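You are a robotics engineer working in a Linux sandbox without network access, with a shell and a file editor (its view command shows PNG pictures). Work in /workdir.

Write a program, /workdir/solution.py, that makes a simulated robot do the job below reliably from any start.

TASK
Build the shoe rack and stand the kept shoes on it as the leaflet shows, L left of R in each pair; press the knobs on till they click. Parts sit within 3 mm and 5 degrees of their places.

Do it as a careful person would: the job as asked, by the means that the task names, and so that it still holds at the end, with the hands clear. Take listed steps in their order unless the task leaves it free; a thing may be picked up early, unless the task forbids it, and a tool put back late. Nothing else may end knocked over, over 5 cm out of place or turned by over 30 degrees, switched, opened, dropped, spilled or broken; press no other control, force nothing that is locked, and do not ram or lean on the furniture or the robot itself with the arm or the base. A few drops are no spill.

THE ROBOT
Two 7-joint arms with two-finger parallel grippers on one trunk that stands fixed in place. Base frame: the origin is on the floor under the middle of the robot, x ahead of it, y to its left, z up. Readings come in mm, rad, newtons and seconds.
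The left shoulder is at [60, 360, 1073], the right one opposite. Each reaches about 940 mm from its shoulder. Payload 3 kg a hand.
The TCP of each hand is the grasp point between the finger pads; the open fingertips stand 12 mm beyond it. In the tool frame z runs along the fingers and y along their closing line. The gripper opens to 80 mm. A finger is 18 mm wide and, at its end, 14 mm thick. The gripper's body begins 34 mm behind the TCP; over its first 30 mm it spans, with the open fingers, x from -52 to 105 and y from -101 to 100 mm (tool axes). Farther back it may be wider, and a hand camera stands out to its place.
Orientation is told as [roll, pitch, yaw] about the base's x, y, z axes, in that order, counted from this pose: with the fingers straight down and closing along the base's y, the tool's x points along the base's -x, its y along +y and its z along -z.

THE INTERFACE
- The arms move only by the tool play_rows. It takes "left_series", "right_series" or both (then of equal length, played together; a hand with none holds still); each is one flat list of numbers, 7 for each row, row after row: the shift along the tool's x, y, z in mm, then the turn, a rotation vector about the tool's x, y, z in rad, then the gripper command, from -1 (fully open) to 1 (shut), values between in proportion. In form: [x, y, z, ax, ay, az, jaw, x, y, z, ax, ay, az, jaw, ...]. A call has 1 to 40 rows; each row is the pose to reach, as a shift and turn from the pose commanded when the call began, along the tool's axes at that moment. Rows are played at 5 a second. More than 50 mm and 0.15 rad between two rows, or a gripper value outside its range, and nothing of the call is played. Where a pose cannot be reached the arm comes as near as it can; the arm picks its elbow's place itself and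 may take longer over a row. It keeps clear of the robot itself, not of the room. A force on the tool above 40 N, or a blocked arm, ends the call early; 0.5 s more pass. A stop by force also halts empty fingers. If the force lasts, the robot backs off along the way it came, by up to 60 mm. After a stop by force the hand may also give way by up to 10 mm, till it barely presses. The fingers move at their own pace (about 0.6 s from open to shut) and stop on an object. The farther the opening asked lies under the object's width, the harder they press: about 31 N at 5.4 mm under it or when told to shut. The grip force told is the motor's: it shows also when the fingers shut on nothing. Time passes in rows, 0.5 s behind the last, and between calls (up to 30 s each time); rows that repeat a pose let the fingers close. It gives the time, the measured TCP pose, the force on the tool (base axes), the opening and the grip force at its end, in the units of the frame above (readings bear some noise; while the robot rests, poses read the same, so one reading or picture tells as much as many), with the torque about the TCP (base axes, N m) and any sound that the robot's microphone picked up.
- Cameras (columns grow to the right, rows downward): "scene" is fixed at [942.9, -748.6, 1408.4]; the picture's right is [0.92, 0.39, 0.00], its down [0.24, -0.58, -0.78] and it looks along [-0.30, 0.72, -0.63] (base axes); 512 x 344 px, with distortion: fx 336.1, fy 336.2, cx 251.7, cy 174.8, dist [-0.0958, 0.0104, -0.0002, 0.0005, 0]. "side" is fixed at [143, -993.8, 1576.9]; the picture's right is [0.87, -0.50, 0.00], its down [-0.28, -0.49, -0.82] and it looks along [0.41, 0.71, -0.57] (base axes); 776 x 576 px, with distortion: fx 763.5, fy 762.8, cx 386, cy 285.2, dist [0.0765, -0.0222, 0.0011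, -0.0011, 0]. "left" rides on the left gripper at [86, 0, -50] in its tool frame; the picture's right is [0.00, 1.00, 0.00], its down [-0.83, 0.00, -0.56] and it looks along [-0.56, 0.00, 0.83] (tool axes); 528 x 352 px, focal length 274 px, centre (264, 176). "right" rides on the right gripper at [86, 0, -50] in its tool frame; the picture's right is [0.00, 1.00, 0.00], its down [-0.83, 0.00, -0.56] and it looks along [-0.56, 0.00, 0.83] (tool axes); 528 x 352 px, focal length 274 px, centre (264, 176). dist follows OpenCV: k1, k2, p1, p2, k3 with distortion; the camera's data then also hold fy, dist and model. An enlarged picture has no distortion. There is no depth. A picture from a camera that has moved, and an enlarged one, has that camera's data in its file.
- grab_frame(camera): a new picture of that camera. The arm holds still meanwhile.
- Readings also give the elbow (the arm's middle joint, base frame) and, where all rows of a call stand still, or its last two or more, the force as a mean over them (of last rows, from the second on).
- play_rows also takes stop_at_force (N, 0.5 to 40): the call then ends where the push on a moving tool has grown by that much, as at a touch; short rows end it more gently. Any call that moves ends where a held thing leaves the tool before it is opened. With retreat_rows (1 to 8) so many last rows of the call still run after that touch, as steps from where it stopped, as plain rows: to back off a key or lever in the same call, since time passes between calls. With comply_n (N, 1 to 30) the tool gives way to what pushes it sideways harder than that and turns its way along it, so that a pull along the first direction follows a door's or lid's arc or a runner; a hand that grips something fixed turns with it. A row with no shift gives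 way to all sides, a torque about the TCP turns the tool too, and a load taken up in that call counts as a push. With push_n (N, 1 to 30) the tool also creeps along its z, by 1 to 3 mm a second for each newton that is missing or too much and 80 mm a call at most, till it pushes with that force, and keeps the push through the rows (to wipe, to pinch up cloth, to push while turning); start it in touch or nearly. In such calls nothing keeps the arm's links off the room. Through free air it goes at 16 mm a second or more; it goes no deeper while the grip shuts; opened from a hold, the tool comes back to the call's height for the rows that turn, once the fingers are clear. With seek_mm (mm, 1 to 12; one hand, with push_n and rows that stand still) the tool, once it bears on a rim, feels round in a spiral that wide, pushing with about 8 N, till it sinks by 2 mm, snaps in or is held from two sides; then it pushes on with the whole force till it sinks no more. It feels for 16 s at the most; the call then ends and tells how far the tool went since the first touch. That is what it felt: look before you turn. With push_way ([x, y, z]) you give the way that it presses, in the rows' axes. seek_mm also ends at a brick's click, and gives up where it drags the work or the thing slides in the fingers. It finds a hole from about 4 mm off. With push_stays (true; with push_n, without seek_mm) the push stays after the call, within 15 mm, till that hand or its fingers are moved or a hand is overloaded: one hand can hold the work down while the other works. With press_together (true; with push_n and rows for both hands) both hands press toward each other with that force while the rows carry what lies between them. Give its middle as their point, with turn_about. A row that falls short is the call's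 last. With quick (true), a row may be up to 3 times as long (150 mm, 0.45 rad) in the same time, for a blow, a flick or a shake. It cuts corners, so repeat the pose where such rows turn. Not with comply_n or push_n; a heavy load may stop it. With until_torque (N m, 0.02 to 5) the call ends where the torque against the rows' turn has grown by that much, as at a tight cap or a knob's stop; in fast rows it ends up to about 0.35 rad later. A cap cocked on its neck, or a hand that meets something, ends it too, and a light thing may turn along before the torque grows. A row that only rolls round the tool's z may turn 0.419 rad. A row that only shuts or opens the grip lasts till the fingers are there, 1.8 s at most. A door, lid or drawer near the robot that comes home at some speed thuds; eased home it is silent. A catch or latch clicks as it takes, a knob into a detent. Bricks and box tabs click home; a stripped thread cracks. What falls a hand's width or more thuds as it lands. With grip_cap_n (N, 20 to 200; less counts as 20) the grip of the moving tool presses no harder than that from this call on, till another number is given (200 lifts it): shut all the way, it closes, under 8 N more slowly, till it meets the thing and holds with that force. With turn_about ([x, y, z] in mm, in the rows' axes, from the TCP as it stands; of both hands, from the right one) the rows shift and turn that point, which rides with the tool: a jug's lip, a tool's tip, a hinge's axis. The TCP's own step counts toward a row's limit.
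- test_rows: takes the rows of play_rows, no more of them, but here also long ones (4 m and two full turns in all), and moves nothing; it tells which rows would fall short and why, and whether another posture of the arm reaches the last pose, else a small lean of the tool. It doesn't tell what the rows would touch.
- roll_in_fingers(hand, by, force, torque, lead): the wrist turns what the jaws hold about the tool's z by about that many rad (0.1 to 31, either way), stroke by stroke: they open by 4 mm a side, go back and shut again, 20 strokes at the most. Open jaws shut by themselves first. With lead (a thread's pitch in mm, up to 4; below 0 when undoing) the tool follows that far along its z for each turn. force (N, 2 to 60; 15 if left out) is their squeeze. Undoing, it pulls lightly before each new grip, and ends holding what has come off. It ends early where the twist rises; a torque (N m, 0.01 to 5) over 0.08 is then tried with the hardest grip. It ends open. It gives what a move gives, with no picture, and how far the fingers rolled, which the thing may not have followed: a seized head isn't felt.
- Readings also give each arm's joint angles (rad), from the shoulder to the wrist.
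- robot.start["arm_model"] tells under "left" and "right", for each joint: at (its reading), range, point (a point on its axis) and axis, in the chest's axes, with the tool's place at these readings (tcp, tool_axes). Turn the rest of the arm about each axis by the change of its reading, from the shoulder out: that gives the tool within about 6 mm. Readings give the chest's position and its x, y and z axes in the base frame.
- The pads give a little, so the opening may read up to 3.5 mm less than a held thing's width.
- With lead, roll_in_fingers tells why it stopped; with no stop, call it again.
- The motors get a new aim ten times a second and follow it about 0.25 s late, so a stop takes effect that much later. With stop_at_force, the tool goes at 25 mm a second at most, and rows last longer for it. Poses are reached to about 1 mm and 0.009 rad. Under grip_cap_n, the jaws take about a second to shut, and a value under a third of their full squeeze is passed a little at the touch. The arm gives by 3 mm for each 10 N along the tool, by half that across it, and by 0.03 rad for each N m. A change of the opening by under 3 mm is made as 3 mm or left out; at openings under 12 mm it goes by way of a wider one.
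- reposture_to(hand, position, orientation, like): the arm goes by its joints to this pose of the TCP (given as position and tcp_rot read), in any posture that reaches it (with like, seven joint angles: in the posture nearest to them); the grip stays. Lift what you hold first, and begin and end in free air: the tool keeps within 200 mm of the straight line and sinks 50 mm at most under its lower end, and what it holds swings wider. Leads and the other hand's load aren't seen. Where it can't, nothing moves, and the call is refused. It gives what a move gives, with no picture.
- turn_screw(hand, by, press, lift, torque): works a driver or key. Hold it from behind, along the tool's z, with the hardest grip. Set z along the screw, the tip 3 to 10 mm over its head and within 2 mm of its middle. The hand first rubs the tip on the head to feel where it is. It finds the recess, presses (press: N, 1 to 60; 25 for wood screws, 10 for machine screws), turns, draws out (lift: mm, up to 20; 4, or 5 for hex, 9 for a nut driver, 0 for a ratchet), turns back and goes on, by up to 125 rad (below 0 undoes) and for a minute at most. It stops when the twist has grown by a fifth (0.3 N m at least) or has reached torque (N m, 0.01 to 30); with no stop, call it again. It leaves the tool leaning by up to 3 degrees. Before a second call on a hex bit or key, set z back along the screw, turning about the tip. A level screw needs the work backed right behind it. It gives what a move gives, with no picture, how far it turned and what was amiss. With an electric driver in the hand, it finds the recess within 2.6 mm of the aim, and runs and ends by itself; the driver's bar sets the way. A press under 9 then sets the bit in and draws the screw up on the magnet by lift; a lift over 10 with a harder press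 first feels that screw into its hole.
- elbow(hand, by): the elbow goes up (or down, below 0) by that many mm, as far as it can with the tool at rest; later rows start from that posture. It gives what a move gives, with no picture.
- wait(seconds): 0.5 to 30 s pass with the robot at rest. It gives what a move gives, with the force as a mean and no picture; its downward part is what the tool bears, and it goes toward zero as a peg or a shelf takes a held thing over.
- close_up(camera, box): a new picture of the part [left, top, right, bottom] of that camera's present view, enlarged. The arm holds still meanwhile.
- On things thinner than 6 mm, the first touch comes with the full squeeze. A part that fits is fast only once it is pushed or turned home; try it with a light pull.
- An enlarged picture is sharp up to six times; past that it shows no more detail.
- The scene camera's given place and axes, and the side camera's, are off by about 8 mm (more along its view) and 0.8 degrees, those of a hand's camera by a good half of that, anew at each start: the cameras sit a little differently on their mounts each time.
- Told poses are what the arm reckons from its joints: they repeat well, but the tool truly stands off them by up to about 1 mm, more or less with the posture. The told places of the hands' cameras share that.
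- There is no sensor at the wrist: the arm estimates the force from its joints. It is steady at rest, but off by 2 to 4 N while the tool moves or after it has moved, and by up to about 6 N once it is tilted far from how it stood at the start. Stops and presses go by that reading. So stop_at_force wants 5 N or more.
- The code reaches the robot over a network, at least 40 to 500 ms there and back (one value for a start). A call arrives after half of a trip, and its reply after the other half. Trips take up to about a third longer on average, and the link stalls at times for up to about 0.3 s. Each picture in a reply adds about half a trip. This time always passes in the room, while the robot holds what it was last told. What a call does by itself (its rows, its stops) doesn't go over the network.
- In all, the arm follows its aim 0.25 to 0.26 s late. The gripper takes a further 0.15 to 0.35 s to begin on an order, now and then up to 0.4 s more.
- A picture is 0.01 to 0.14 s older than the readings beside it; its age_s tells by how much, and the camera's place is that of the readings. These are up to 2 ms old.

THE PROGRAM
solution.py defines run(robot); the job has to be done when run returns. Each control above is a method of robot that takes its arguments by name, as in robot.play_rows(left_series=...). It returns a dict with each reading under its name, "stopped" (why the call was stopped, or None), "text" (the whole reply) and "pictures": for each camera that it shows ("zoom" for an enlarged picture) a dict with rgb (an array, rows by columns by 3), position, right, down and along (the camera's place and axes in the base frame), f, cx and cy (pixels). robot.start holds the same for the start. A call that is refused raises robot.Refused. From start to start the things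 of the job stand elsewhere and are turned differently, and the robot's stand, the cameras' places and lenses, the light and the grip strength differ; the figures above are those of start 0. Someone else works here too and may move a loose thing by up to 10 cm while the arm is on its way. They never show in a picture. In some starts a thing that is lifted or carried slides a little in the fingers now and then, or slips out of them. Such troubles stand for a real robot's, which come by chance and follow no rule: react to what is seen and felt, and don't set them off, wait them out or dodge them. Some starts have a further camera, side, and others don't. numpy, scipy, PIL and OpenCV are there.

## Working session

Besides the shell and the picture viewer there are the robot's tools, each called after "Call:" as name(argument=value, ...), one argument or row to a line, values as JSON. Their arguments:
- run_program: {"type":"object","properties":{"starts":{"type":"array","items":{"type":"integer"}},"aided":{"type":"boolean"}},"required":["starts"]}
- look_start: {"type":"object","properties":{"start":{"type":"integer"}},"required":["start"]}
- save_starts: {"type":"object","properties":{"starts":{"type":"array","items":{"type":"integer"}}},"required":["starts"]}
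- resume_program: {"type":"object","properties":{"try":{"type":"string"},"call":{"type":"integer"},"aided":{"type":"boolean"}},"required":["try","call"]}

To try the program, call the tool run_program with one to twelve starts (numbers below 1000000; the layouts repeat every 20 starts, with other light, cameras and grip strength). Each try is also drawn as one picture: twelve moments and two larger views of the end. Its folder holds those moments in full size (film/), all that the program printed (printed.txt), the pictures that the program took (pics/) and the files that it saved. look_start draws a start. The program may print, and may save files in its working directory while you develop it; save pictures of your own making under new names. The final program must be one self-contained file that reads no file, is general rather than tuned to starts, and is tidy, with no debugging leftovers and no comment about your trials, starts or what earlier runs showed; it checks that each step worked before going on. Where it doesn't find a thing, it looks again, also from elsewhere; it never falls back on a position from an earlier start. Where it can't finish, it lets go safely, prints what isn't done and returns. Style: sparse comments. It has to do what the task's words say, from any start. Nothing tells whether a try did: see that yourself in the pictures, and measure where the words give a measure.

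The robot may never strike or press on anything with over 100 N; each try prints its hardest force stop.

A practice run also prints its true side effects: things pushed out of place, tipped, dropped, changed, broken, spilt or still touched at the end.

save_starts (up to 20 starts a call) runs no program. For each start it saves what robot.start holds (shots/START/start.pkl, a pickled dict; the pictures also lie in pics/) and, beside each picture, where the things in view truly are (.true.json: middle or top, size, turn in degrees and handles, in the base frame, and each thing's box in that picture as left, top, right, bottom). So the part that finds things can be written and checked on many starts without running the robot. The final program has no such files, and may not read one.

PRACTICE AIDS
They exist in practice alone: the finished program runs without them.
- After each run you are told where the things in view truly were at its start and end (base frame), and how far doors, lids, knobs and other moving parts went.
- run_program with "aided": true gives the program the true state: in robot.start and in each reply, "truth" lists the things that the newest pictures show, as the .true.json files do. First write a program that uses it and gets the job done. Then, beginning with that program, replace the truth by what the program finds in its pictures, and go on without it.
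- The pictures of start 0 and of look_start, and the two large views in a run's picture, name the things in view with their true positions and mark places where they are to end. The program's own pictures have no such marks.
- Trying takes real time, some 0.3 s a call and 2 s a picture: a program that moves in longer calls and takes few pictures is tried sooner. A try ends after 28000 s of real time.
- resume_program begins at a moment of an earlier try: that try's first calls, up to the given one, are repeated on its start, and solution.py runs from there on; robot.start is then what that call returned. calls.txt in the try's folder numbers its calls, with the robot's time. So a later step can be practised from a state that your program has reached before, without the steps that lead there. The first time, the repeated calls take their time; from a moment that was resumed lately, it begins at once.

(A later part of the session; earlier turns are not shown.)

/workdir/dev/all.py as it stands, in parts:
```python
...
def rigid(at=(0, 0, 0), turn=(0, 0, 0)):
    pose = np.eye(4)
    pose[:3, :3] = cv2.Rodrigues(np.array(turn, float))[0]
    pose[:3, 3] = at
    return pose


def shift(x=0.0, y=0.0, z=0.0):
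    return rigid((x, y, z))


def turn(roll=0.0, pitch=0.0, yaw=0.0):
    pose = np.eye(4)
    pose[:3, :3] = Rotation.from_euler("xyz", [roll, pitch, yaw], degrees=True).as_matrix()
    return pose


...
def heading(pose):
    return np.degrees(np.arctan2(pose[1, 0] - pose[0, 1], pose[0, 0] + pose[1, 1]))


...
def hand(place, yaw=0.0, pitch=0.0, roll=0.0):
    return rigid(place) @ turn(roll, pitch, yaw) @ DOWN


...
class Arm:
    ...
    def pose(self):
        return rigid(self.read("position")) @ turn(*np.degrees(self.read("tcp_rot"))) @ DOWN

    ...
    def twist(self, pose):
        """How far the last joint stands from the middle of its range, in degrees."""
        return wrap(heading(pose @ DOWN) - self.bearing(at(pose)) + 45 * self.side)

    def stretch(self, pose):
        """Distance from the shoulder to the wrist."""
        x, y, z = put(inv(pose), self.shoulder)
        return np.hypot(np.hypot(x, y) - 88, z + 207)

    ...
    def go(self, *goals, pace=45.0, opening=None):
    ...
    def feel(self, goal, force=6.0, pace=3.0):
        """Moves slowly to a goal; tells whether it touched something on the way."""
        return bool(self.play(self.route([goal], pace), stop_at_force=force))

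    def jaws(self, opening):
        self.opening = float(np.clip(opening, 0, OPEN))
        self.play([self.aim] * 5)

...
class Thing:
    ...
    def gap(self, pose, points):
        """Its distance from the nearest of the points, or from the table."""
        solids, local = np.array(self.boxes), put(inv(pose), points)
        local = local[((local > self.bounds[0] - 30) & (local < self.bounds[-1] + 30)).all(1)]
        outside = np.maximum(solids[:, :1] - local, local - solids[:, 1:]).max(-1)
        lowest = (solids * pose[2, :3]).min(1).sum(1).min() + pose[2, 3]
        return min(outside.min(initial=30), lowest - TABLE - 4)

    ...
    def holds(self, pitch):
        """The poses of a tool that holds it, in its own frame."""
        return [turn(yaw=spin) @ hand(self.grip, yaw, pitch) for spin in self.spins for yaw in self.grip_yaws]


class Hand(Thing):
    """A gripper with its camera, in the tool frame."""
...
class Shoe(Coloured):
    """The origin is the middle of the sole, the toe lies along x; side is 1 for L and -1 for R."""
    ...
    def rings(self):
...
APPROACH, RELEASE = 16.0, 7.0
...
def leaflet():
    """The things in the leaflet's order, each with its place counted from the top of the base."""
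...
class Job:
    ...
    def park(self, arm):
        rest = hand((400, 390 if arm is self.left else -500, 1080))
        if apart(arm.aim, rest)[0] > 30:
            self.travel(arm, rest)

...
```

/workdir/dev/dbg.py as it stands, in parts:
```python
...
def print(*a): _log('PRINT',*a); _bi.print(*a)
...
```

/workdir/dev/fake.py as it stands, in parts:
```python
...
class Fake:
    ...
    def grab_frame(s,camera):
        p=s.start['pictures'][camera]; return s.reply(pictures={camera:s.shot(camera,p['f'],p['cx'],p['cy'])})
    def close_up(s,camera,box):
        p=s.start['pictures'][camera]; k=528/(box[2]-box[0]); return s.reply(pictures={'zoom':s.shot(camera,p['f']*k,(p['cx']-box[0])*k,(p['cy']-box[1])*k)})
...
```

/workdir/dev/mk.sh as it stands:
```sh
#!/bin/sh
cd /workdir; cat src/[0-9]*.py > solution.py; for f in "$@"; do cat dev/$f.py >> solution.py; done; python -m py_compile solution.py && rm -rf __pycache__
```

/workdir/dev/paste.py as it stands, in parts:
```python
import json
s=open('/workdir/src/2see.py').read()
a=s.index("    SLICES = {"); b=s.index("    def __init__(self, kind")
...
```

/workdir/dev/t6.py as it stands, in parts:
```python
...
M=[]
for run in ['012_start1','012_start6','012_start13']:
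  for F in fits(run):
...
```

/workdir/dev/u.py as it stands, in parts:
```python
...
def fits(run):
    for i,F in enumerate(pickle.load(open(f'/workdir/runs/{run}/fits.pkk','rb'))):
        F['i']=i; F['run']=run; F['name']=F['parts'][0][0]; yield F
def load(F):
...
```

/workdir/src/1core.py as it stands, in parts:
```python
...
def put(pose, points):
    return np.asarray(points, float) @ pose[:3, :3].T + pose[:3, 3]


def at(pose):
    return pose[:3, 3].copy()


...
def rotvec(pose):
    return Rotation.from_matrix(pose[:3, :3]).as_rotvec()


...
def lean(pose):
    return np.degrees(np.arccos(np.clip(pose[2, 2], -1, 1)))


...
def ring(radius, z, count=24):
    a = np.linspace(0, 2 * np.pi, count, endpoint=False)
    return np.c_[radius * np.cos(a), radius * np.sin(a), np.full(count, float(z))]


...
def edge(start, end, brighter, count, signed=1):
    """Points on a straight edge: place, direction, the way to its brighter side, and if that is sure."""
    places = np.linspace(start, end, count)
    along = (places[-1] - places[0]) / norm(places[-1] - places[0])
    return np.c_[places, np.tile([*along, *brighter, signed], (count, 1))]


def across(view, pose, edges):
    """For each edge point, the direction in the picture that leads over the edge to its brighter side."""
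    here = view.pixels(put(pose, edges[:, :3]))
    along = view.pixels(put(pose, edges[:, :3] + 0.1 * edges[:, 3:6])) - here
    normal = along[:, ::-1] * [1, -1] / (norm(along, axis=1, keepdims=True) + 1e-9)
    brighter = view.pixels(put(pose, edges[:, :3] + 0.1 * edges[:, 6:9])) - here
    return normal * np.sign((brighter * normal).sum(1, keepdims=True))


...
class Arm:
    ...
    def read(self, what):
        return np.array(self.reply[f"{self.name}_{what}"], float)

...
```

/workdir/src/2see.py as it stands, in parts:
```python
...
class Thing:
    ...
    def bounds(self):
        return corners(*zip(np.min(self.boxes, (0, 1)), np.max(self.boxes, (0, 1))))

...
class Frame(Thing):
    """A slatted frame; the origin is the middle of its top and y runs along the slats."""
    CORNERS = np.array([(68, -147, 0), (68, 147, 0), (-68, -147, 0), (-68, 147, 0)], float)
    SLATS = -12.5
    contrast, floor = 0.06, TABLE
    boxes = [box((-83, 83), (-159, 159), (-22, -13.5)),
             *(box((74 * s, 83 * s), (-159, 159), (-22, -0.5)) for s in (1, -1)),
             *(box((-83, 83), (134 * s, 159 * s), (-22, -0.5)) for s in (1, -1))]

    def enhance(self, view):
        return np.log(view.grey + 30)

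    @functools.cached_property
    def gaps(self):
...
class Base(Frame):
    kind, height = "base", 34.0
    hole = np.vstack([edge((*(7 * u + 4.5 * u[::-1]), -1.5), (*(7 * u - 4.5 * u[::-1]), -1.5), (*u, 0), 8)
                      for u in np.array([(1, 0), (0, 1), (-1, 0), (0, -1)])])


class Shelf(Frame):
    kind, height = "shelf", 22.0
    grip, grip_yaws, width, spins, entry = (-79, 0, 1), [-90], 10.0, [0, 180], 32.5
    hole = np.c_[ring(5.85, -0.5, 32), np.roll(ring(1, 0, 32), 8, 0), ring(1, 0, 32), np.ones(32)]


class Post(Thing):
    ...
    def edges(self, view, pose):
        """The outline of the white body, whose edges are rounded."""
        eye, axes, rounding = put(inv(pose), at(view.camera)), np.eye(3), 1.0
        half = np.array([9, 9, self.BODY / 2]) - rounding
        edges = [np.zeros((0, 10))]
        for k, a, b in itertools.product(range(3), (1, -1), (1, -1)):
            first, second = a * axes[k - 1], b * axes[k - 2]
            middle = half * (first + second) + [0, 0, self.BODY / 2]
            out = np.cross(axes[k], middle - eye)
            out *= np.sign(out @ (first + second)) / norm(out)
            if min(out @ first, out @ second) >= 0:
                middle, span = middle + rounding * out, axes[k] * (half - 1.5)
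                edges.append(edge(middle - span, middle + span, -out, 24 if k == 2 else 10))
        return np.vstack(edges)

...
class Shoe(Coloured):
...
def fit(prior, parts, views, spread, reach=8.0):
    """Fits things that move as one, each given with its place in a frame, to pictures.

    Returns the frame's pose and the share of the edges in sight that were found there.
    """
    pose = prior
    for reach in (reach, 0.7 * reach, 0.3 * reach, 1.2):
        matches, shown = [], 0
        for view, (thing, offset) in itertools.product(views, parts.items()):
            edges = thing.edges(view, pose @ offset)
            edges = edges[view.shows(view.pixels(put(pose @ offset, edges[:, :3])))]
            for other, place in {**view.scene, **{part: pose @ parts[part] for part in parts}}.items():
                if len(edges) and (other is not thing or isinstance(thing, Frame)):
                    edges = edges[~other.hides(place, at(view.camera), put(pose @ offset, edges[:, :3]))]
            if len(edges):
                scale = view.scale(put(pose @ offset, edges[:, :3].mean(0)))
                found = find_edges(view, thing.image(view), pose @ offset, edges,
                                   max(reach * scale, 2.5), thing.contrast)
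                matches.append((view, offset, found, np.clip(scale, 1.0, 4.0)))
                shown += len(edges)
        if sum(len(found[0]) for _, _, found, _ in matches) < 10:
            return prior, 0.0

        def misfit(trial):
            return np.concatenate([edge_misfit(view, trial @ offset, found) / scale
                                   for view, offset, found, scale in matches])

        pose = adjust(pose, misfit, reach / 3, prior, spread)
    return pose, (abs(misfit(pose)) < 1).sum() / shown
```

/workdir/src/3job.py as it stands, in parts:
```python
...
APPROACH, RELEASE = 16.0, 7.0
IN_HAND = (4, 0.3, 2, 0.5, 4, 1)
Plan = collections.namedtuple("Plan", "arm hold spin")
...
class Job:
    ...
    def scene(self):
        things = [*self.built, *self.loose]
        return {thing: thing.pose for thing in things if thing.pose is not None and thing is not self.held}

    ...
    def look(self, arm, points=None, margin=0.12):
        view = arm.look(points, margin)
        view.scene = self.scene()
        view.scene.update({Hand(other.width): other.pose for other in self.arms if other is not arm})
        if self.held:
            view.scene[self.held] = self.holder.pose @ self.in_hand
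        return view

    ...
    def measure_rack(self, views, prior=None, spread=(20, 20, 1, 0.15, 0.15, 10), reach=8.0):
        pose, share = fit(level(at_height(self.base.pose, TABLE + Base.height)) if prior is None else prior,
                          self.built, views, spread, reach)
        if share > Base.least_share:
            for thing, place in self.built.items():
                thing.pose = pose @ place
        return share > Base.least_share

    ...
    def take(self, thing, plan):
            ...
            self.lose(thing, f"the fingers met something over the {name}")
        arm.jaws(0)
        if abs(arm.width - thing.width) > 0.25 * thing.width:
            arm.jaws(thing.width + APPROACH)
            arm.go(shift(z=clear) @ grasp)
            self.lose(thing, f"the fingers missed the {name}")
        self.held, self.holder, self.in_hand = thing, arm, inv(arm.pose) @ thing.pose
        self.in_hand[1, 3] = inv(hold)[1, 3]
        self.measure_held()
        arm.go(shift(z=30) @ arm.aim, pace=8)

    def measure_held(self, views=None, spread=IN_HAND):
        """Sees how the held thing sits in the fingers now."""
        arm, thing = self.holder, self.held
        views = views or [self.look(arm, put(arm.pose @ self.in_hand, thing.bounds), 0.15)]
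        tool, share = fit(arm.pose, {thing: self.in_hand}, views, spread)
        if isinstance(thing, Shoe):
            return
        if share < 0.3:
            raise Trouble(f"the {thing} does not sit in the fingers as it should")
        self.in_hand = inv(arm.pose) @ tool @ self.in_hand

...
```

View /workdir/v/a.png

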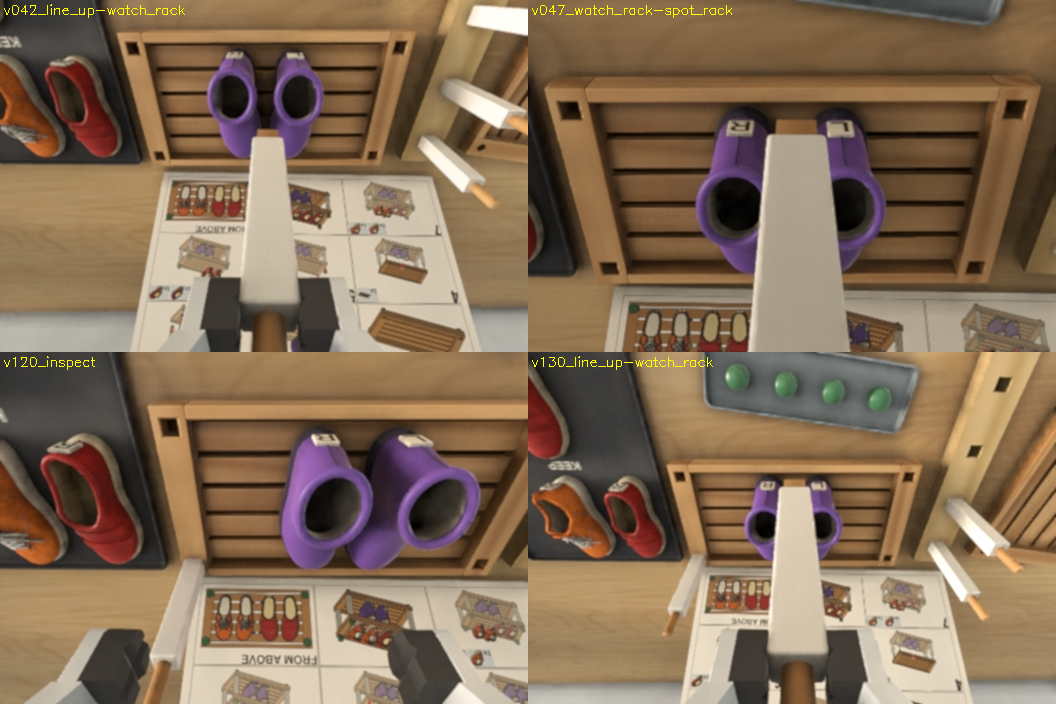

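```bash
cd /workdir && python - <<'E'
import re
s=open('src/2see.py').read()
s=s.replace("SLATS = -12.5","SLATS = -13.2")
s=s.replace("(-22, -13.5)),","(-22, -14.2)),")
s=s.replace("edge((*(7 * u + 4.5 * u[::-1]), -1.5), (*(7 * u - 4.5 * u[::-1]), -1.5), (*u, 0), 8)","edge((*(6.4 * u + 4 * u[::-1]), -1.2), (*(6.4 * u - 4 * u[::-1]), -1.2), (*u, 0), 8)")
s=s.replace('''"""The outline of the white body, whose edges are rounded."""''','''"""The foot of the dowel and the outline of the white body, whose edges are rounded."""''')
s=s.replace('''        edges = [np.zeros((0, 10))]
''','''        foot = circle(5.0, self.BODY)
        edges = [foot[(foot[:, :2] @ eye[:2] > 2.5 * norm(eye[:2])) & (eye[2] > self.BODY + 20)]]
''')
s=s.replace("hole = np.c_[ring(5.85, -0.5, 32), np.roll(ring(1, 0, 32), 8, 0), ring(1, 0, 32), np.ones(32)]","hole = circle(5.85, -0.5)")
s=s.replace("return pose, (abs(misfit(pose)) < 1).sum() / shown","return pose, np.clip(2 - abs(misfit(pose)), 0, 1).sum() / shown")
open('src/2see.py','w').write(s)
s=open('src/1core.py').read()
s=s.replace('''def across(''','''def circle(radius, z):
    """Edge points round something darker than its surroundings."""
    return np.c_[ring(radius, z, 32), np.roll(ring(1, 0, 32), 8, 0), ring(1, 0, 32), np.ones(32)]


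def across(''')
open('src/1core.py','w').write(s)
E
cd dev; cat > t7.py <<'E'
from u import *
import collections
R=collections.defaultdict(list)
for run in ['012_start1','012_start6','012_start13']:
  for F in fits(run):
    if F['run'].endswith('6') and F['i']>140 and 'held' not in F['who']: continue
    parts,views=load(F); sp=F['spread']
    if 'held' in F['who']: sp=(0.05,0.3,3,0.3,3,0.5)
    p,s=fit(F['prior'],parts,views,sp,*F['a'],**F['k']); d=inv(F['prior'])@p
    t=list(parts)[0]; c=put(p@parts[t],t.bounds.mean(0)*[0,0,1]); T=[x for x in views[-1].truth if x['name'].endswith(t.kind)]
    x=min(T,key=lambda x:norm(c-x['centre'])) if T else dict(centre=[0,0,0],tilt=0)
    if 'held' in F['who']: print(run,F['i'],F['name'],F['who'][:6],f'{s:.2f}',at(d),np.degrees(rotvec(d)),c-x['centre'],f"{lean(p@parts[t]):.1f}",x['tilt'])
    else: R[t.kind,norm((c-x['centre'])[:2])<6].append(round(float(s),2))
for k in R: print(k,sorted(R[k]) if len(R[k])<30 else np.percentile(R[k],range(0,101,10)))
E
OMP_NUM_THREADS=1 python t7.py
```

```text
012_start1 16 boot L take-m 0.32 [-0.   -0.07  0.51] [ 0.02 -1.85  0.27] [-0.61  2.1  -1.18] 1.9 1
012_start1 18 boot L stand_ 0.37 [-0.    0.09  0.9 ] [-0.04 -2.48 -0.23] [-0.32  2.47 -1.35] 2.6 1
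012_start1 33 boot R take-m 0.41 [0.   0.   0.31] [ 0.04 -2.36  0.12] [-0.69  1.   -1.04] 2.4 1
012_start1 35 boot R stand_ 0.40 [ 0.   -0.06 -0.67] [-0.01 -1.5   0.24] [-1.    0.12  0.49] 1.3 0
012_start1 46 post take-m 0.90 [0.   0.17 0.67] [ 0.28 -0.24 -0.01] [-0.98 -1.05 -0.65] 0.4 0
012_start1 48 post line_u 0.85 [-0.01  0.44 -0.92] [-0.15  2.59  0.06] [-0.72 -4.28 -0.12] 2.5 1
012_start1 51 post line_u 0.90 [ 0.01 -0.18  3.38] [-0.23 -2.62  0.1 ] [-1.14 -0.1  -1.64] 2.8 3
012_start1 54 post line_u 0.86 [-0.01  0.04  2.4 ] [-0.17  2.87 -0.01] [-0.45 -3.96  1.28] 2.9 1
012_start6 18 boot L take-m 0.29 [-0.   -0.03  1.21] [-0.01 -3.33  0.36] [-0.89  2.39 -2.12] 3.3 0
012_start6 20 boot L stand_ 0.27 [-0.    0.03  1.07] [-0.05 -2.86  0.08] [-0.08  2.08 -0.72] 3.0 2
012_start6 37 boot R take-m 0.31 [ 0.   -0.12  0.3 ] [ 0.09 -1.86  0.26] [-0.19  1.28 -1.14] 1.9 0
012_start6 39 boot R stand_ 0.33 [-0.   -0.03  0.52] [-0.13 -1.45  0.59] [0.35 1.07 0.54] 1.4 2
012_start6 50 post take-m 0.90 [-0.   -0.69  0.91] [-0.31 -0.38 -0.13] [-0.84  0.13 -1.13] 0.5 1
012_start6 92 post line_u 0.92 [ 0.01 -0.34 -0.25] [ 0.03  0.16 -0.17] [-0.97  0.22 -2.11] 0.1 0
012_start6 136 post line_u 0.89 [-0.   -0.07 -0.7 ] [0.08 0.49 0.01] [-1.09  1.69 -0.88] 0.6 2
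012_start6 148 post take-m 0.86 [ 0.   -0.78  1.3 ] [ 0.01 -0.1  -0.21] [-0.67  0.49 -1.22] 0.1 0
012_start6 155 post line_u 0.89 [ 0.   -0.52 -0.78] [-0.08  0.16 -0.19] [-0.93  0.64 -1.34] 0.3 1
012_start6 206 post take-m 0.92 [ 0.   -0.92 -0.19] [-0.23 -0.42 -0.3 ] [-0.34  0.49  0.61] 0.5 0
012_start6 214 post line_u 0.92 [ 0.    0.04 -0.32] [-0.25  0.15 -0.  ] [-0.4   1.98 -1.03] 0.3 1
012_start6 252 post line_u 0.92 [-0.    0.01 -0.34] [0.4  1.   0.06] [-0.14  1.24  1.95] 0.9 2
012_start6 262 post line_u 0.92 [-0.    0.02 -0.01] [0.02 0.34 0.01] [0.16 1.52 1.94] 0.3 2
012_start13 16 boot L take-m 0.45 [-0.   -0.13 -0.02] [ 0.47 -2.81 -0.6 ] [ 0.39  2.81 -0.93] 2.9 1
012_start13 18 boot L stand_ 0.47 [-0.   -0.28  0.99] [ 0.25 -3.55 -0.03] [ 0.25  2.69 -0.75] 3.8 1
012_start13 33 boot R take-m 0.27 [-0.   -0.    0.53] [-0.03 -2.44  0.28] [-0.17  1.7  -1.8 ] 2.4 0
012_start13 35 boot R stand_ 0.32 [ 0.   -0.08  0.64] [ 0.07 -1.89  0.45] [ 0.22  0.74 -0.65] 2.1 1
012_start13 46 post take-m 0.89 [0.01 0.37 0.64] [-0.07 -0.2   0.03] [ 0.46  0.34 -0.56] 0.2 0
012_start13 48 post line_u 0.77 [-0.   -0.01 -5.88] [ 0.17  1.06 -0.04] [-3.28  0.29  1.58] 1.1 3
012_start13 51 post line_u 0.77 [-0.   -0.2  -6.08] [ 0.02  1.37 -0.  ] [-4.65  0.23  2.94] 1.4 5
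012_start13 54 post line_u 0.70 [ 0.    0.05 -0.1 ] [-0.15  0.77  0.11] [-3.12 -0.22 -2.49] 0.7 5
('base', np.True_) [0.75 0.81 0.83 0.85 0.87 0.89 0.92 0.95 0.97 1.   1.  ]
('boot', np.True_) [0.57 0.63 0.65 0.66 0.69 0.82 0.84 0.85 0.87 0.88 0.91]
('strap shoe', np.True_) [0.54, 0.55, 0.55, 0.55, 0.57, 0.57, 0.58, 0.59, 0.59, 0.59, 0.6, 0.65, 0.74, 0.75, 0.76, 0.77, 0.78, 0.79, 0.8, 0.81, 0.81, 0.82, 0.84, 0.84]
('trainer', np.True_) [0.49, 0.5, 0.53, 0.54, 0.55, 0.56, 0.58, 0.62, 0.75, 0.76, 0.78, 0.79, 0.79, 0.8, 0.83, 0.86]
('post', np.True_) [0.74, 0.83, 0.88, 0.89, 0.9, 0.9, 0.91, 0.91, 0.92, 0.92, 0.92, 0.93, 0.93, 0.93, 0.93, 0.93, 0.94, 0.94, 0.94, 0.95]
('post', np.False_) [0.25, 0.25, 0.3, 0.31, 0.47, 0.49]
('base', np.False_) [0.   0.   0.11 0.2  0.29 0.38 0.44 0.58 0.72 0.82 0.84]
```

```bash
cd /workdir && python - <<'E'
s=open('src/3job.py').read()
s=s.replace("IN_HAND = (4, 0.3, 2, 0.5, 4, 1)","IN_HAND = (0.05, 0.3, 3, 0.3, 3, 0.5)")
s=s.replace('''        self.measure_held()
        view.scene[thing] = arm.pose @ self.in_hand
        self.measure_rack([view], self.base.pose, (2, 2, 0.2, 0.02, 0.02, 0.1), 3.0)
''','''        self.measure_held([view, self.look(arm, put(arm.pose @ self.in_hand, thing.bounds))])
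        view.scene[thing] = arm.pose @ self.in_hand
        self.measure_rack([view], None, (2, 2, 0.02, 0.01, 0.01, 0.1), 3.0)
''')
s=s.replace('''        if isinstance(thing, Shoe):
            return
''','''        if isinstance(thing, (Shoe, Knob)):
            return
''')
open('src/3job.py','w').write(s)
E
cat dev/fake.py; dev/mk.sh dbg; cd dev; OMP_NUM_THREADS=1 python fake.py dbg 1 2>&1 | tail -20
```

```text
"""offline stand-in: crude renderer + kinematics, only for catching logic errors"""
from u import *
import time
def layout(s):
    th={}
    for c in ['scene','side','left','right']:
        for t in json.load(open(f'/workdir/shots/{s}/pics/000_{c}.true.json'))['things']: th[(t['name'],tuple(t['centre']))]=t
    W=[];n={}
    for t in th.values():
        k=t['name'].split()[-1]; n[k]=n.get(k,0)+1
        if k=='block': continue
        o={'base':Base,'shelf':Shelf,'post':Post,'knob':Knob}.get(k,lambda:Shoe(t['name'][8:],3-2*n[k]))()
        o.pose=tpose(t,k in('base','shelf'))@shift(z=16*(k=='post')); W.append(o)
    P=[o for o in W if o.kind=='post']
    if len(P)<4:
        P.sort(key=lambda o:o.pose[0,3]); o=Post(); o.pose=P[0].pose@shift(-75); W.append(o)
    return W
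COL={'boot':(100,70,150),'strap shoe':(170,50,50),'trainer':(205,115,55),'knob':(65,115,75)}
def solids(o):
    wd=(190,145,100)
    if isinstance(o,Frame):
        return [(box((x-12,x+12),(-134,134),(-18,-12.5)),wd) for x in(0,29,-29,58,-58)]+[(box((-74,74),(-134,134),(-22,-13)),(40,30,20))]+[(box((74*s,84*s),(-134,134),(-22,0)),wd) for s in(1,-1)]+[(box((-84,84),(134*s,160*s),(-22,0)),wd) for s in(1,-1)]
    return list(zip(o.boxes,[wd,(215,215,215),(180,125,75)]))
V0=type('V0',(View,),{'__init__':View.__init__})
class Fake:
    class Refused(Exception): pass
    def __init__(s,st):
        s.start=pickle.load(open(f'/workdir/shots/{st}/start.pkl','rb')); s.W=layout(st); s.r={k:v for k,v in s.start.items() if k!='pictures'}; s.t=0
        s.P={n:Arm(s,n).pose for n in('left','right')}; s.w={n:79.9 for n in s.P}; s.h={}; s.calls=s.pics=0; s.hook=None
    def reply(s,**k):
        s.calls+=1
        for n,p in s.P.items():
            s.r[n+'_position']=at(p).round(1).tolist(); s.r[n+'_tcp_rot']=Rotation.from_matrix((p@DOWN)[:3,:3]).as_euler('xyz').round(3).tolist(); s.r[n+'_gripper_width']=s.w[n]
        return {**s.r,'stopped':None,'text':'','time_s':s.t,**k}
    def wait(s,seconds): return s.reply()
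    def test_rows(s,**k): return s.reply()
    def play_rows(s,left_series=None,right_series=None,**k):
        n='left' if left_series else 'right'; rows=np.reshape(left_series or right_series,(-1,7)); p0=s.P[n]; last=np.eye(4); assert len(rows)<=40
        for r in rows:
            d=rigid(r[:3],r[3:6]); a=apart(last,d); assert a[0]<=50 and a[1]<8.59,a; last=d; s.P[n]=p0@d; s.t+=.2
            st=Arm(s,n).stretch(s.P[n])
            if st>720: print('  !! stretch',round(st),sys._getframe(3).f_code.co_name); break
            w=40*(1-r[6])
            if n in s.h and w>s.w[n]:
                o=s.h.pop(n)[0]
                if s.hook: s.hook('release',o)
            if n not in s.h:
                if w<1 and s.w[n]>1:
                    for o in s.W:
                        q=put(inv(s.P[n])@o.pose,o.surface); q=q[(abs(q[:,0])<10)&(abs(q[:,1])<s.w[n]/2)&(q[:,2]>-5)&(q[:,2]<12)]
                        if len(q): s.h[n]=(o,inv(s.P[n])@o.pose); w=o.width
                s.w[n]=w
            if n in s.h: s.h[n][0].pose=s.P[n]@s.h[n][1]
            ob=[o for o in s.W if o is not s.h.get(n,[0])[0]]
            for o in ob:
                q=put(o.pose,o.surface)
                if Hand(s.w[n]).gap(s.P[n],q)<-1 and w>1: print('  !! hand hits',o,sys._getframe(3).f_code.co_name)
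        if s.hook:
            x=s.hook('move',n)
            if x: return s.reply(stopped=x)
        return s.reply(heard='snap' if 'push_n' in k else None)
    def shot(s,n,f,cx,cy):
        s.pics+=1; C=s.P[n]@MOUNT; pic=dict(position=at(C),right=C[:3,0],down=C[:3,1],along=C[:3,2],f=f,cx=cx,cy=cy,rgb=np.zeros((352,528,3),np.uint8)); v=V0(pic,MOUNT,s.w[n])
        im=pic['rgb']; im[:]=(165,140,100); Z=np.full((352,528),9e3); U=np.dstack([*np.meshgrid((np.arange(528)-v.centre[0])/f,(np.arange(352)-v.centre[1])/f),np.ones((352,528))])
        for o in s.W:
            if put(v.inverse@o.pose,o.bounds)[:,2].max()<10: continue
            if isinstance(o,Coloured):
                z=put(v.inverse@o.pose,o.bounds.mean(0))[2]-15
                if z<5: continue
                m=(v.cover([put(o.pose,o.rings[-1])])>0)&(z<Z+30); im[m]=(70,70,70)
                m=(o.pattern(v,o.pose)>0)&(z<Z+30); im[m]=COL[o.kind]; Z[m]=z; continue
            T=inv(o.pose)@C
            for b,c in solids(o):
                I=np.nonzero(v.cover([put(o.pose,corners(*(b+[[-1],[1]]).T))])); d=U[I]@T[:3,:3].T+1e-9; t=(b[:,None]-at(T))/d; a,e=t.min(0).max(1),t.max(0).min(1)
                ok=(a<e)&(a>0)&(a<Z[I]); J=(I[0][ok],I[1][ok]); Z[J]=a[ok]; im[J]=c
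                if isinstance(o,Frame):
                    q=abs(abs(at(T)+d[ok]*a[ok,None])-[68,147,0]); k=((q.max(1)<7) if o.kind=='base' else norm(q,axis=1)<5.85); im[J[0][k],J[1][k]]=40
        im[v.fingers>0]=50
        return pic
    def grab_frame(s,camera):
        p=s.start['pictures'][camera]; return s.reply(pictures={camera:s.shot(camera,p['f'],p['cx'],p['cy'])})
    def close_up(s,camera,box):
        p=s.start['pictures'][camera]; k=528/(box[2]-box[0]); return s.reply(pictures={'zoom':s.shot(camera,p['f']*k,(p['cx']-box[0])*k,(p['cy']-box[1])*k)})
Arm.calibrate=lambda self:True
def report(R,st,t0):
    B=[o for o in R.W if o.kind=='base'][0]; e=[min(apart(o.pose,B.pose@p)[0] for o in R.W if str(o)==str(t)) for t,p in leaflet()]
    print('layout',st,'errors',np.round(e,1).tolist(),R.calls,'calls',R.pics,'pics',round(time.time()-t0),'s')
if __name__=='__main__':
    if sys.argv[1]=='dbg':
        os.makedirs('/tmp/fk',exist_ok=True); os.chdir('/tmp/fk'); os.system('rm -f /tmp/fk/*')
        exec(compile(open('/workdir/dev/dbg.py').read(),'/workdir/dev/dbg.py','exec')); del sys.argv[1]
    for st in map(int,sys.argv[1:]):
        t0=time.time(); R=Fake(st); run(R); report(R,st,t0)
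  !! hand hits boot L jaws
  !! hand hits boot L jaws
  !! hand hits boot L jaws
  !! hand hits boot L go
  !! hand hits boot R jaws
  !! hand hits boot R jaws
  !! hand hits boot R jaws
  !! hand hits boot R jaws
  !! hand hits boot R jaws
  !! hand hits boot R go
off post 0.8771083906633337 3.3667075860030016 1.3985255492058546
off post 0.8775510204081632 4.3786410079150055 1.5068625276774914
off shelf 0.8631178707224335 5.09871084893075 0.21377127996979894
off knob 1.0 3.6218555371866312 0.21430227046644074
off knob 1.0 2.599297692542447 0.18099491405429002
off knob 1.0 3.9834805815917895 0.676004122825352
no grip takes the strap shoe R to its place
no grip takes the strap shoe R to its place
no grip takes the strap shoe R to its place
layout 1 errors [2.6, 2.3, 3.2, 3.2, 3.3, 3.3, 5.4, 5.0, 6.7, 9.7, 11.1, 10.6, 303.3, 411.2, 259.9] 338 calls 138 pics 32 s
```

```bash
cd /workdir/dev && cat > t8.py <<'E'
from u import *
L=leaflet(); B=shift(600,0,774)
for i in range(11,15):
    t,pl=L[i]
    for h in t.holds(0):
        print(t,[(str(o),round(float(Hand(t.width+RELEASE).gap(B@pl@h,put(B@p,o.surface))),1)) for o,p in L[6:i]])
for k in Shoe.GRIPS:
    s=Shoe(k,1); print(k)
    for x in(-50,-40,-30,-20,-10,0,10): print(x,[ (round(float(r[abs(r[:,0]-x)<4][:,2].mean())),round(float(np.ptp(r[abs(r[:,0]-x)<4][:,1])))) for r in s.rings[::3] if (abs(r[:,0]-x)<4).any()])
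E
python t8.py
```

```text
strap shoe L [('shelf', 13.3), ('knob', 30.0), ('knob', 30.0), ('knob', 30.0), ('knob', 22.5)]
strap shoe L [('shelf', 13.3), ('knob', 30.0), ('knob', 30.0), ('knob', 30.0), ('knob', 22.5)]
strap shoe R [('shelf', 27.0), ('knob', 30.0), ('knob', 30.0), ('knob', 30.0), ('knob', 30.0), ('strap shoe L', 3.8)]
strap shoe R [('shelf', 27.0), ('knob', 30.0), ('knob', 30.0), ('knob', 30.0), ('knob', 30.0), ('strap shoe L', 3.8)]
trainer L [('shelf', 30.0), ('knob', 30.0), ('knob', 30.0), ('knob', 30.0), ('knob', 30.0), ('strap shoe L', 30.0), ('strap shoe R', 9.0)]
trainer L [('shelf', 30.0), ('knob', 30.0), ('knob', 30.0), ('knob', 30.0), ('knob', 30.0), ('strap shoe L', 30.0), ('strap shoe R', 9.0)]
trainer R [('shelf', 17.3), ('knob', 30.0), ('knob', 30.0), ('knob', 20.5), ('knob', 30.0), ('strap shoe L', 30.0), ('strap shoe R', 30.0), ('trainer L', 3.5)]
trainer R [('shelf', 17.3), ('knob', 30.0), ('knob', 30.0), ('knob', 20.5), ('knob', 30.0), ('strap shoe L', 30.0), ('strap shoe R', 30.0), ('trainer L', 3.5)]
boot
-50 [(12, 36), (19, 32), (27, 32), (35, 37), (46, 34), (60, 35), (73, 36), (77, 43), (80, 39)]
-40 [(12, 40), (19, 38), (27, 37), (35, 40), (47, 38), (60, 39), (73, 39), (77, 47), (80, 44)]
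-30 [(12, 43), (19, 42), (27, 40), (36, 40), (47, 38), (60, 39), (73, 40), (77, 48), (80, 45)]
-20 [(12, 44), (19, 44), (27, 41), (36, 39), (47, 37), (60, 38), (73, 36), (77, 44), (80, 42)]
-10 [(12, 0), (19, 45), (27, 42), (36, 37), (47, 35), (59, 30), (73, 24), (77, 30), (80, 31)]
0 [(36, 36), (46, 30), (59, 8)]
10 [(12, 50), (19, 48), (27, 43), (36, 34), (45, 20)]
strap shoe
-50 [(10, 33), (18, 27), (25, 28), (32, 30), (40, 34)]
-40 [(10, 37), (18, 34), (25, 33), (31, 35), (40, 36)]
-30 [(9, 40), (17, 39), (25, 37), (31, 36)]
-20 [(9, 41), (17, 42), (25, 40), (31, 36), (40, 38)]
-10 [(9, 43), (17, 45), (25, 42), (31, 37), (41, 37)]
0 [(17, 47), (25, 44), (31, 36), (44, 28)]
10 [(9, 46), (17, 49), (25, 44), (31, 34)]
trainer
-50 [(13, 31), (21, 28), (27, 28), (35, 33), (48, 34)]
-40 [(12, 35), (20, 32), (27, 33), (35, 35), (47, 36)]
-30 [(11, 37), (20, 35), (27, 35), (35, 35)]
-20 [(11, 39), (20, 37), (27, 36), (35, 0), (47, 39)]
-10 [(11, 40), (20, 39), (27, 37), (35, 34), (48, 38)]
0 [(27, 38), (35, 32), (53, 30)]
10 [(11, 44), (20, 41), (27, 38), (35, 30)]
```

```bash
cd /workdir/dev && cat > t8.py <<'E'
from fake import *
op=Job.plan
def plan(self,thing,goal,arms=None):
    r=op(self,thing,goal,arms)
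    if r is None:
        print(thing,at(thing.pose),heading(thing.pose),[(str(t),at(t.pose).round()) for t in self.loose])
        for h in thing.holds(0):
            print([(a.stretch(thing.pose@h).round(),a.twist(thing.pose@h).round(),a.stretch(goal@h).round()) for a in self.arms],[(str(o),round(float(Hand(thing.width+APPROACH).gap(thing.pose@h,put(p,o.surface))),1)) for o,p in self.scene().items()])
        sys.exit()
    return r
Job.plan=plan
run(Fake(1))
E
OMP_NUM_THREADS=1 python t8.py | tail -3
```

```text
strap shoe R [ 684.73 -179.11  744.43] -2.1000865184581086 [('strap shoe R', array([ 685., -179.,  744.])), ('trainer L', array([ 523., -346.,  744.])), ('trainer R', array([ 685., -262.,  744.]))]
[(np.float64(722.0), np.float64(85.0), np.float64(547.0)), (np.float64(545.0), np.float64(-64.0), np.float64(636.0))] [('base', 19.4), ('boot L', 26.4), ('boot R', 26.4), ('post', 16.8), ('post', 26.4), ('post', 15.3), ('post', 26.4), ('shelf', -8.1), ('knob', 14.3), ('knob', 26.4), ('knob', 13.0), ('knob', 26.4), ('strap shoe L', 26.4), ('strap shoe R', 6.0), ('trainer L', 26.4), ('trainer R', 11.7)]
[(np.float64(722.0), np.float64(-95.0), np.float64(547.0)), (np.float64(545.0), np.float64(116.0), np.float64(636.0))] [('base', 19.4), ('boot L', 26.4), ('boot R', 26.4), ('post', 16.8), ('post', 26.4), ('post', 12.6), ('post', 26.4), ('shelf', -8.1), ('knob', 14.3), ('knob', 26.4), ('knob', 10.3), ('knob', 26.4), ('strap shoe L', 26.4), ('strap shoe R', 6.0), ('trainer L', 26.4), ('trainer R', 11.7)]
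```

```bash
cd /workdir && cat > dev/x13.py <<'E'

def run(robot):
    np.set_printoptions(precision=1,suppress=True)
    J=Job(robot); a=J.right; J.park(J.left); a.go(hand((480,-260,1080),0,10))
    def T(): 
        r=robot.grab_frame(camera='right'); return r['truth']
    def tp(t): return rigid([*t['centre'][:2],744])@turn(yaw=t['yaw']+90)
    for kind,grip,yaw,w in [('strap shoe',(-62,0,38),90,6),('trainer',(-62,0,47),90,6),('strap shoe',(-25,0,38),0,37),('trainer',(-27,0,42),0,36),('strap shoe',(-30,-16,36),0,6)]:
        t=min([t for t in T() if t['name'].endswith(kind)],key=lambda t:t['centre'][0]); P=tp(t); g=P@hand(grip,yaw)
        def st():
            u=min([t for t in T() if t['name'].endswith(kind)],key=lambda u:norm(np.subtract(u['centre'],t['centre'])))
            return (np.subtract(u['centre'],t['centre'])).tolist(),u['yaw']-t['yaw'],u['tilt']
        a.go(shift(z=90)@g,opening=w+16); a.go(shift(z=30)@g); s=a.feel(g,8,5); z=a.pose[2,3]-g[2,3]; a.jaws(0)
        print(kind,grip,s,round(z,1),a.width,st(),end=' ')
        a.go(shift(z=70)@g,pace=10); print(st(),end=' ')
        a.go(shift(60,0,130)@g@turn(yaw=40),shift(z=70)@g,pace=30); print(a.width,st(),end=' ')
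        robot.close_up(camera='scene',box=[100,100,400,300])
        a.go(shift(z=15)@g,pace=15); a.feel(shift(z=-3)@g,5); a.jaws(w+7); a.go(shift(z=60)@g,pace=15); print(st())
        a.go(hand((480,-260,1080),0,10))
E
dev/mk.sh x13
```

```text
(no output)
```

Call:
run_program(
  starts=[1],
  aided=true,
)

```text
start 1: the program ran to its end; ended at 156 s after 87 calls; force stops 0; side effects: none; picture: runs/013_start1/film.png
truly, at the start (base frame, mm): shoe rack base middle [656.0, 51.0, 757.0], turned -90.0 degrees; slatted rack shelf middle [629.0, 494.0, 751.0], turned 124.0 degrees; rack post middle [487.0, 262.0, 823.0], turned -89.0 degrees; rack post middle [562.0, 263.0, 823.0], turned -89.0 degrees; rack post middle [637.0, 265.0, 823.0], turned -89.0 degrees; rack post middle [712.0, 266.0, 823.0], turned -89.0 degrees; toddler boot middle [685.0, -346.0, 784.0], turned -86.0 degrees; toddler boot middle [523.0, -179.0, 784.0], turned -93.0 degrees; toddler strap shoe middle [523.0, -263.0, 767.0], turned -87.0 degrees; toddler strap shoe middle [685.0, -179.0, 767.0], turned -92.0 degrees; toddler trainer middle [523.0, -346.0, 774.0], turned -94.0 degrees; toddler trainer middle [685.0, -262.0, 774.0], turned -88.0 degrees; rack knob middle [499.0, 97.0, 756.0], turned 81.0 degrees; rack knob middle [491.0, 43.0, 756.0], turned 81.0 degrees; rack knob middle [483.0, -10.0, 756.0], turned 81.0 degrees; rack knob middle [475.0, -63.0, 756.0], turned 81.0 degrees
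truly, at the end (base frame, mm): shoe rack base middle [656.0, 51.0, 757.0], turned -90.0 degrees; slatted rack shelf middle [629.0, 494.0, 751.0], turned 124.0 degrees; rack post middle [487.0, 262.0, 823.0], turned -89.0 degrees; rack post middle [562.0, 263.0, 823.0], turned -89.0 degrees; rack post middle [637.0, 265.0, 823.0], turned -89.0 degrees; rack post middle [712.0, 266.0, 823.0], turned -89.0 degrees; toddler boot middle [685.0, -346.0, 784.0], turned -86.0 degrees; toddler boot middle [523.0, -179.0, 784.0], turned -93.0 degrees; toddler strap shoe middle [518.0, -261.0, 767.0], turned -86.0 degrees; toddler strap shoe middle [685.0, -179.0, 767.0], turned -92.0 degrees; toddler trainer middle [520.0, -349.0, 774.0], turned -96.0 degrees; toddler trainer middle [685.0, -262.0, 774.0], turned -88.0 degrees; rack knob middle [499.0, 97.0, 756.0], turned 81.0 degrees; rack knob middle [491.0, 43.0, 756.0], turned 81.0 degrees; rack knob middle [483.0, -10.0, 756.0], turned 81.0 degrees; rack knob middle [475.0, -63.0, 756.0], turned 81.0 degrees
strap shoe (-62, 0, 38) False 0.0 10.7 ([-2.0, -1.0, 2.0], 0.0, 2) ([-3.0, -1.0, 72.0], 0.0, 2) 10.7 ([-2.0, -1.0, 71.0], 0.0, 2) ([-3.0, -2.0, 0.0], -1.0, 0)
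trainer (-62, 0, 47) False 0.1 10.4 ([-3.0, -1.0, 2.0], -1.0, 2) ([-3.0, -2.0, 72.0], -1.0, 2) 10.4 ([-3.0, -2.0, 73.0], -2.0, 2) ([-3.0, -2.0, 0.0], -2.0, 0)
strap shoe (-25, 0, 38) False 2.8 37.4 ([1.0, -1.0, 0.0], 1.0, 0) ([1.0, -2.0, 67.0], 0.0, 1) 37.4 ([1.0, -1.0, 68.0], 0.0, 1) ([1.0, 1.0, 0.0], 0.0, 0)
trainer (-27, 0, 42) False 0.4 35.9 ([0.0, -1.0, 0.0], 0.0, 0) ([0.0, -2.0, 69.0], 0.0, 0) 35.9 ([0.0, -2.0, 69.0], 0.0, 0) ([0.0, -1.0, 0.0], 0.0, 0)
strap shoe (-30, -16, 36) True 7.0 2.1 ([0.0, 1.0, 1.0], 2.0, 5) ([0.0, 2.0, 63.0], 2.0, 5) 2.3 ([-1.0, 2.0, 62.0], 1.0, 6) ([-3.0, 3.0, 0.0], 2.0, 0)
```

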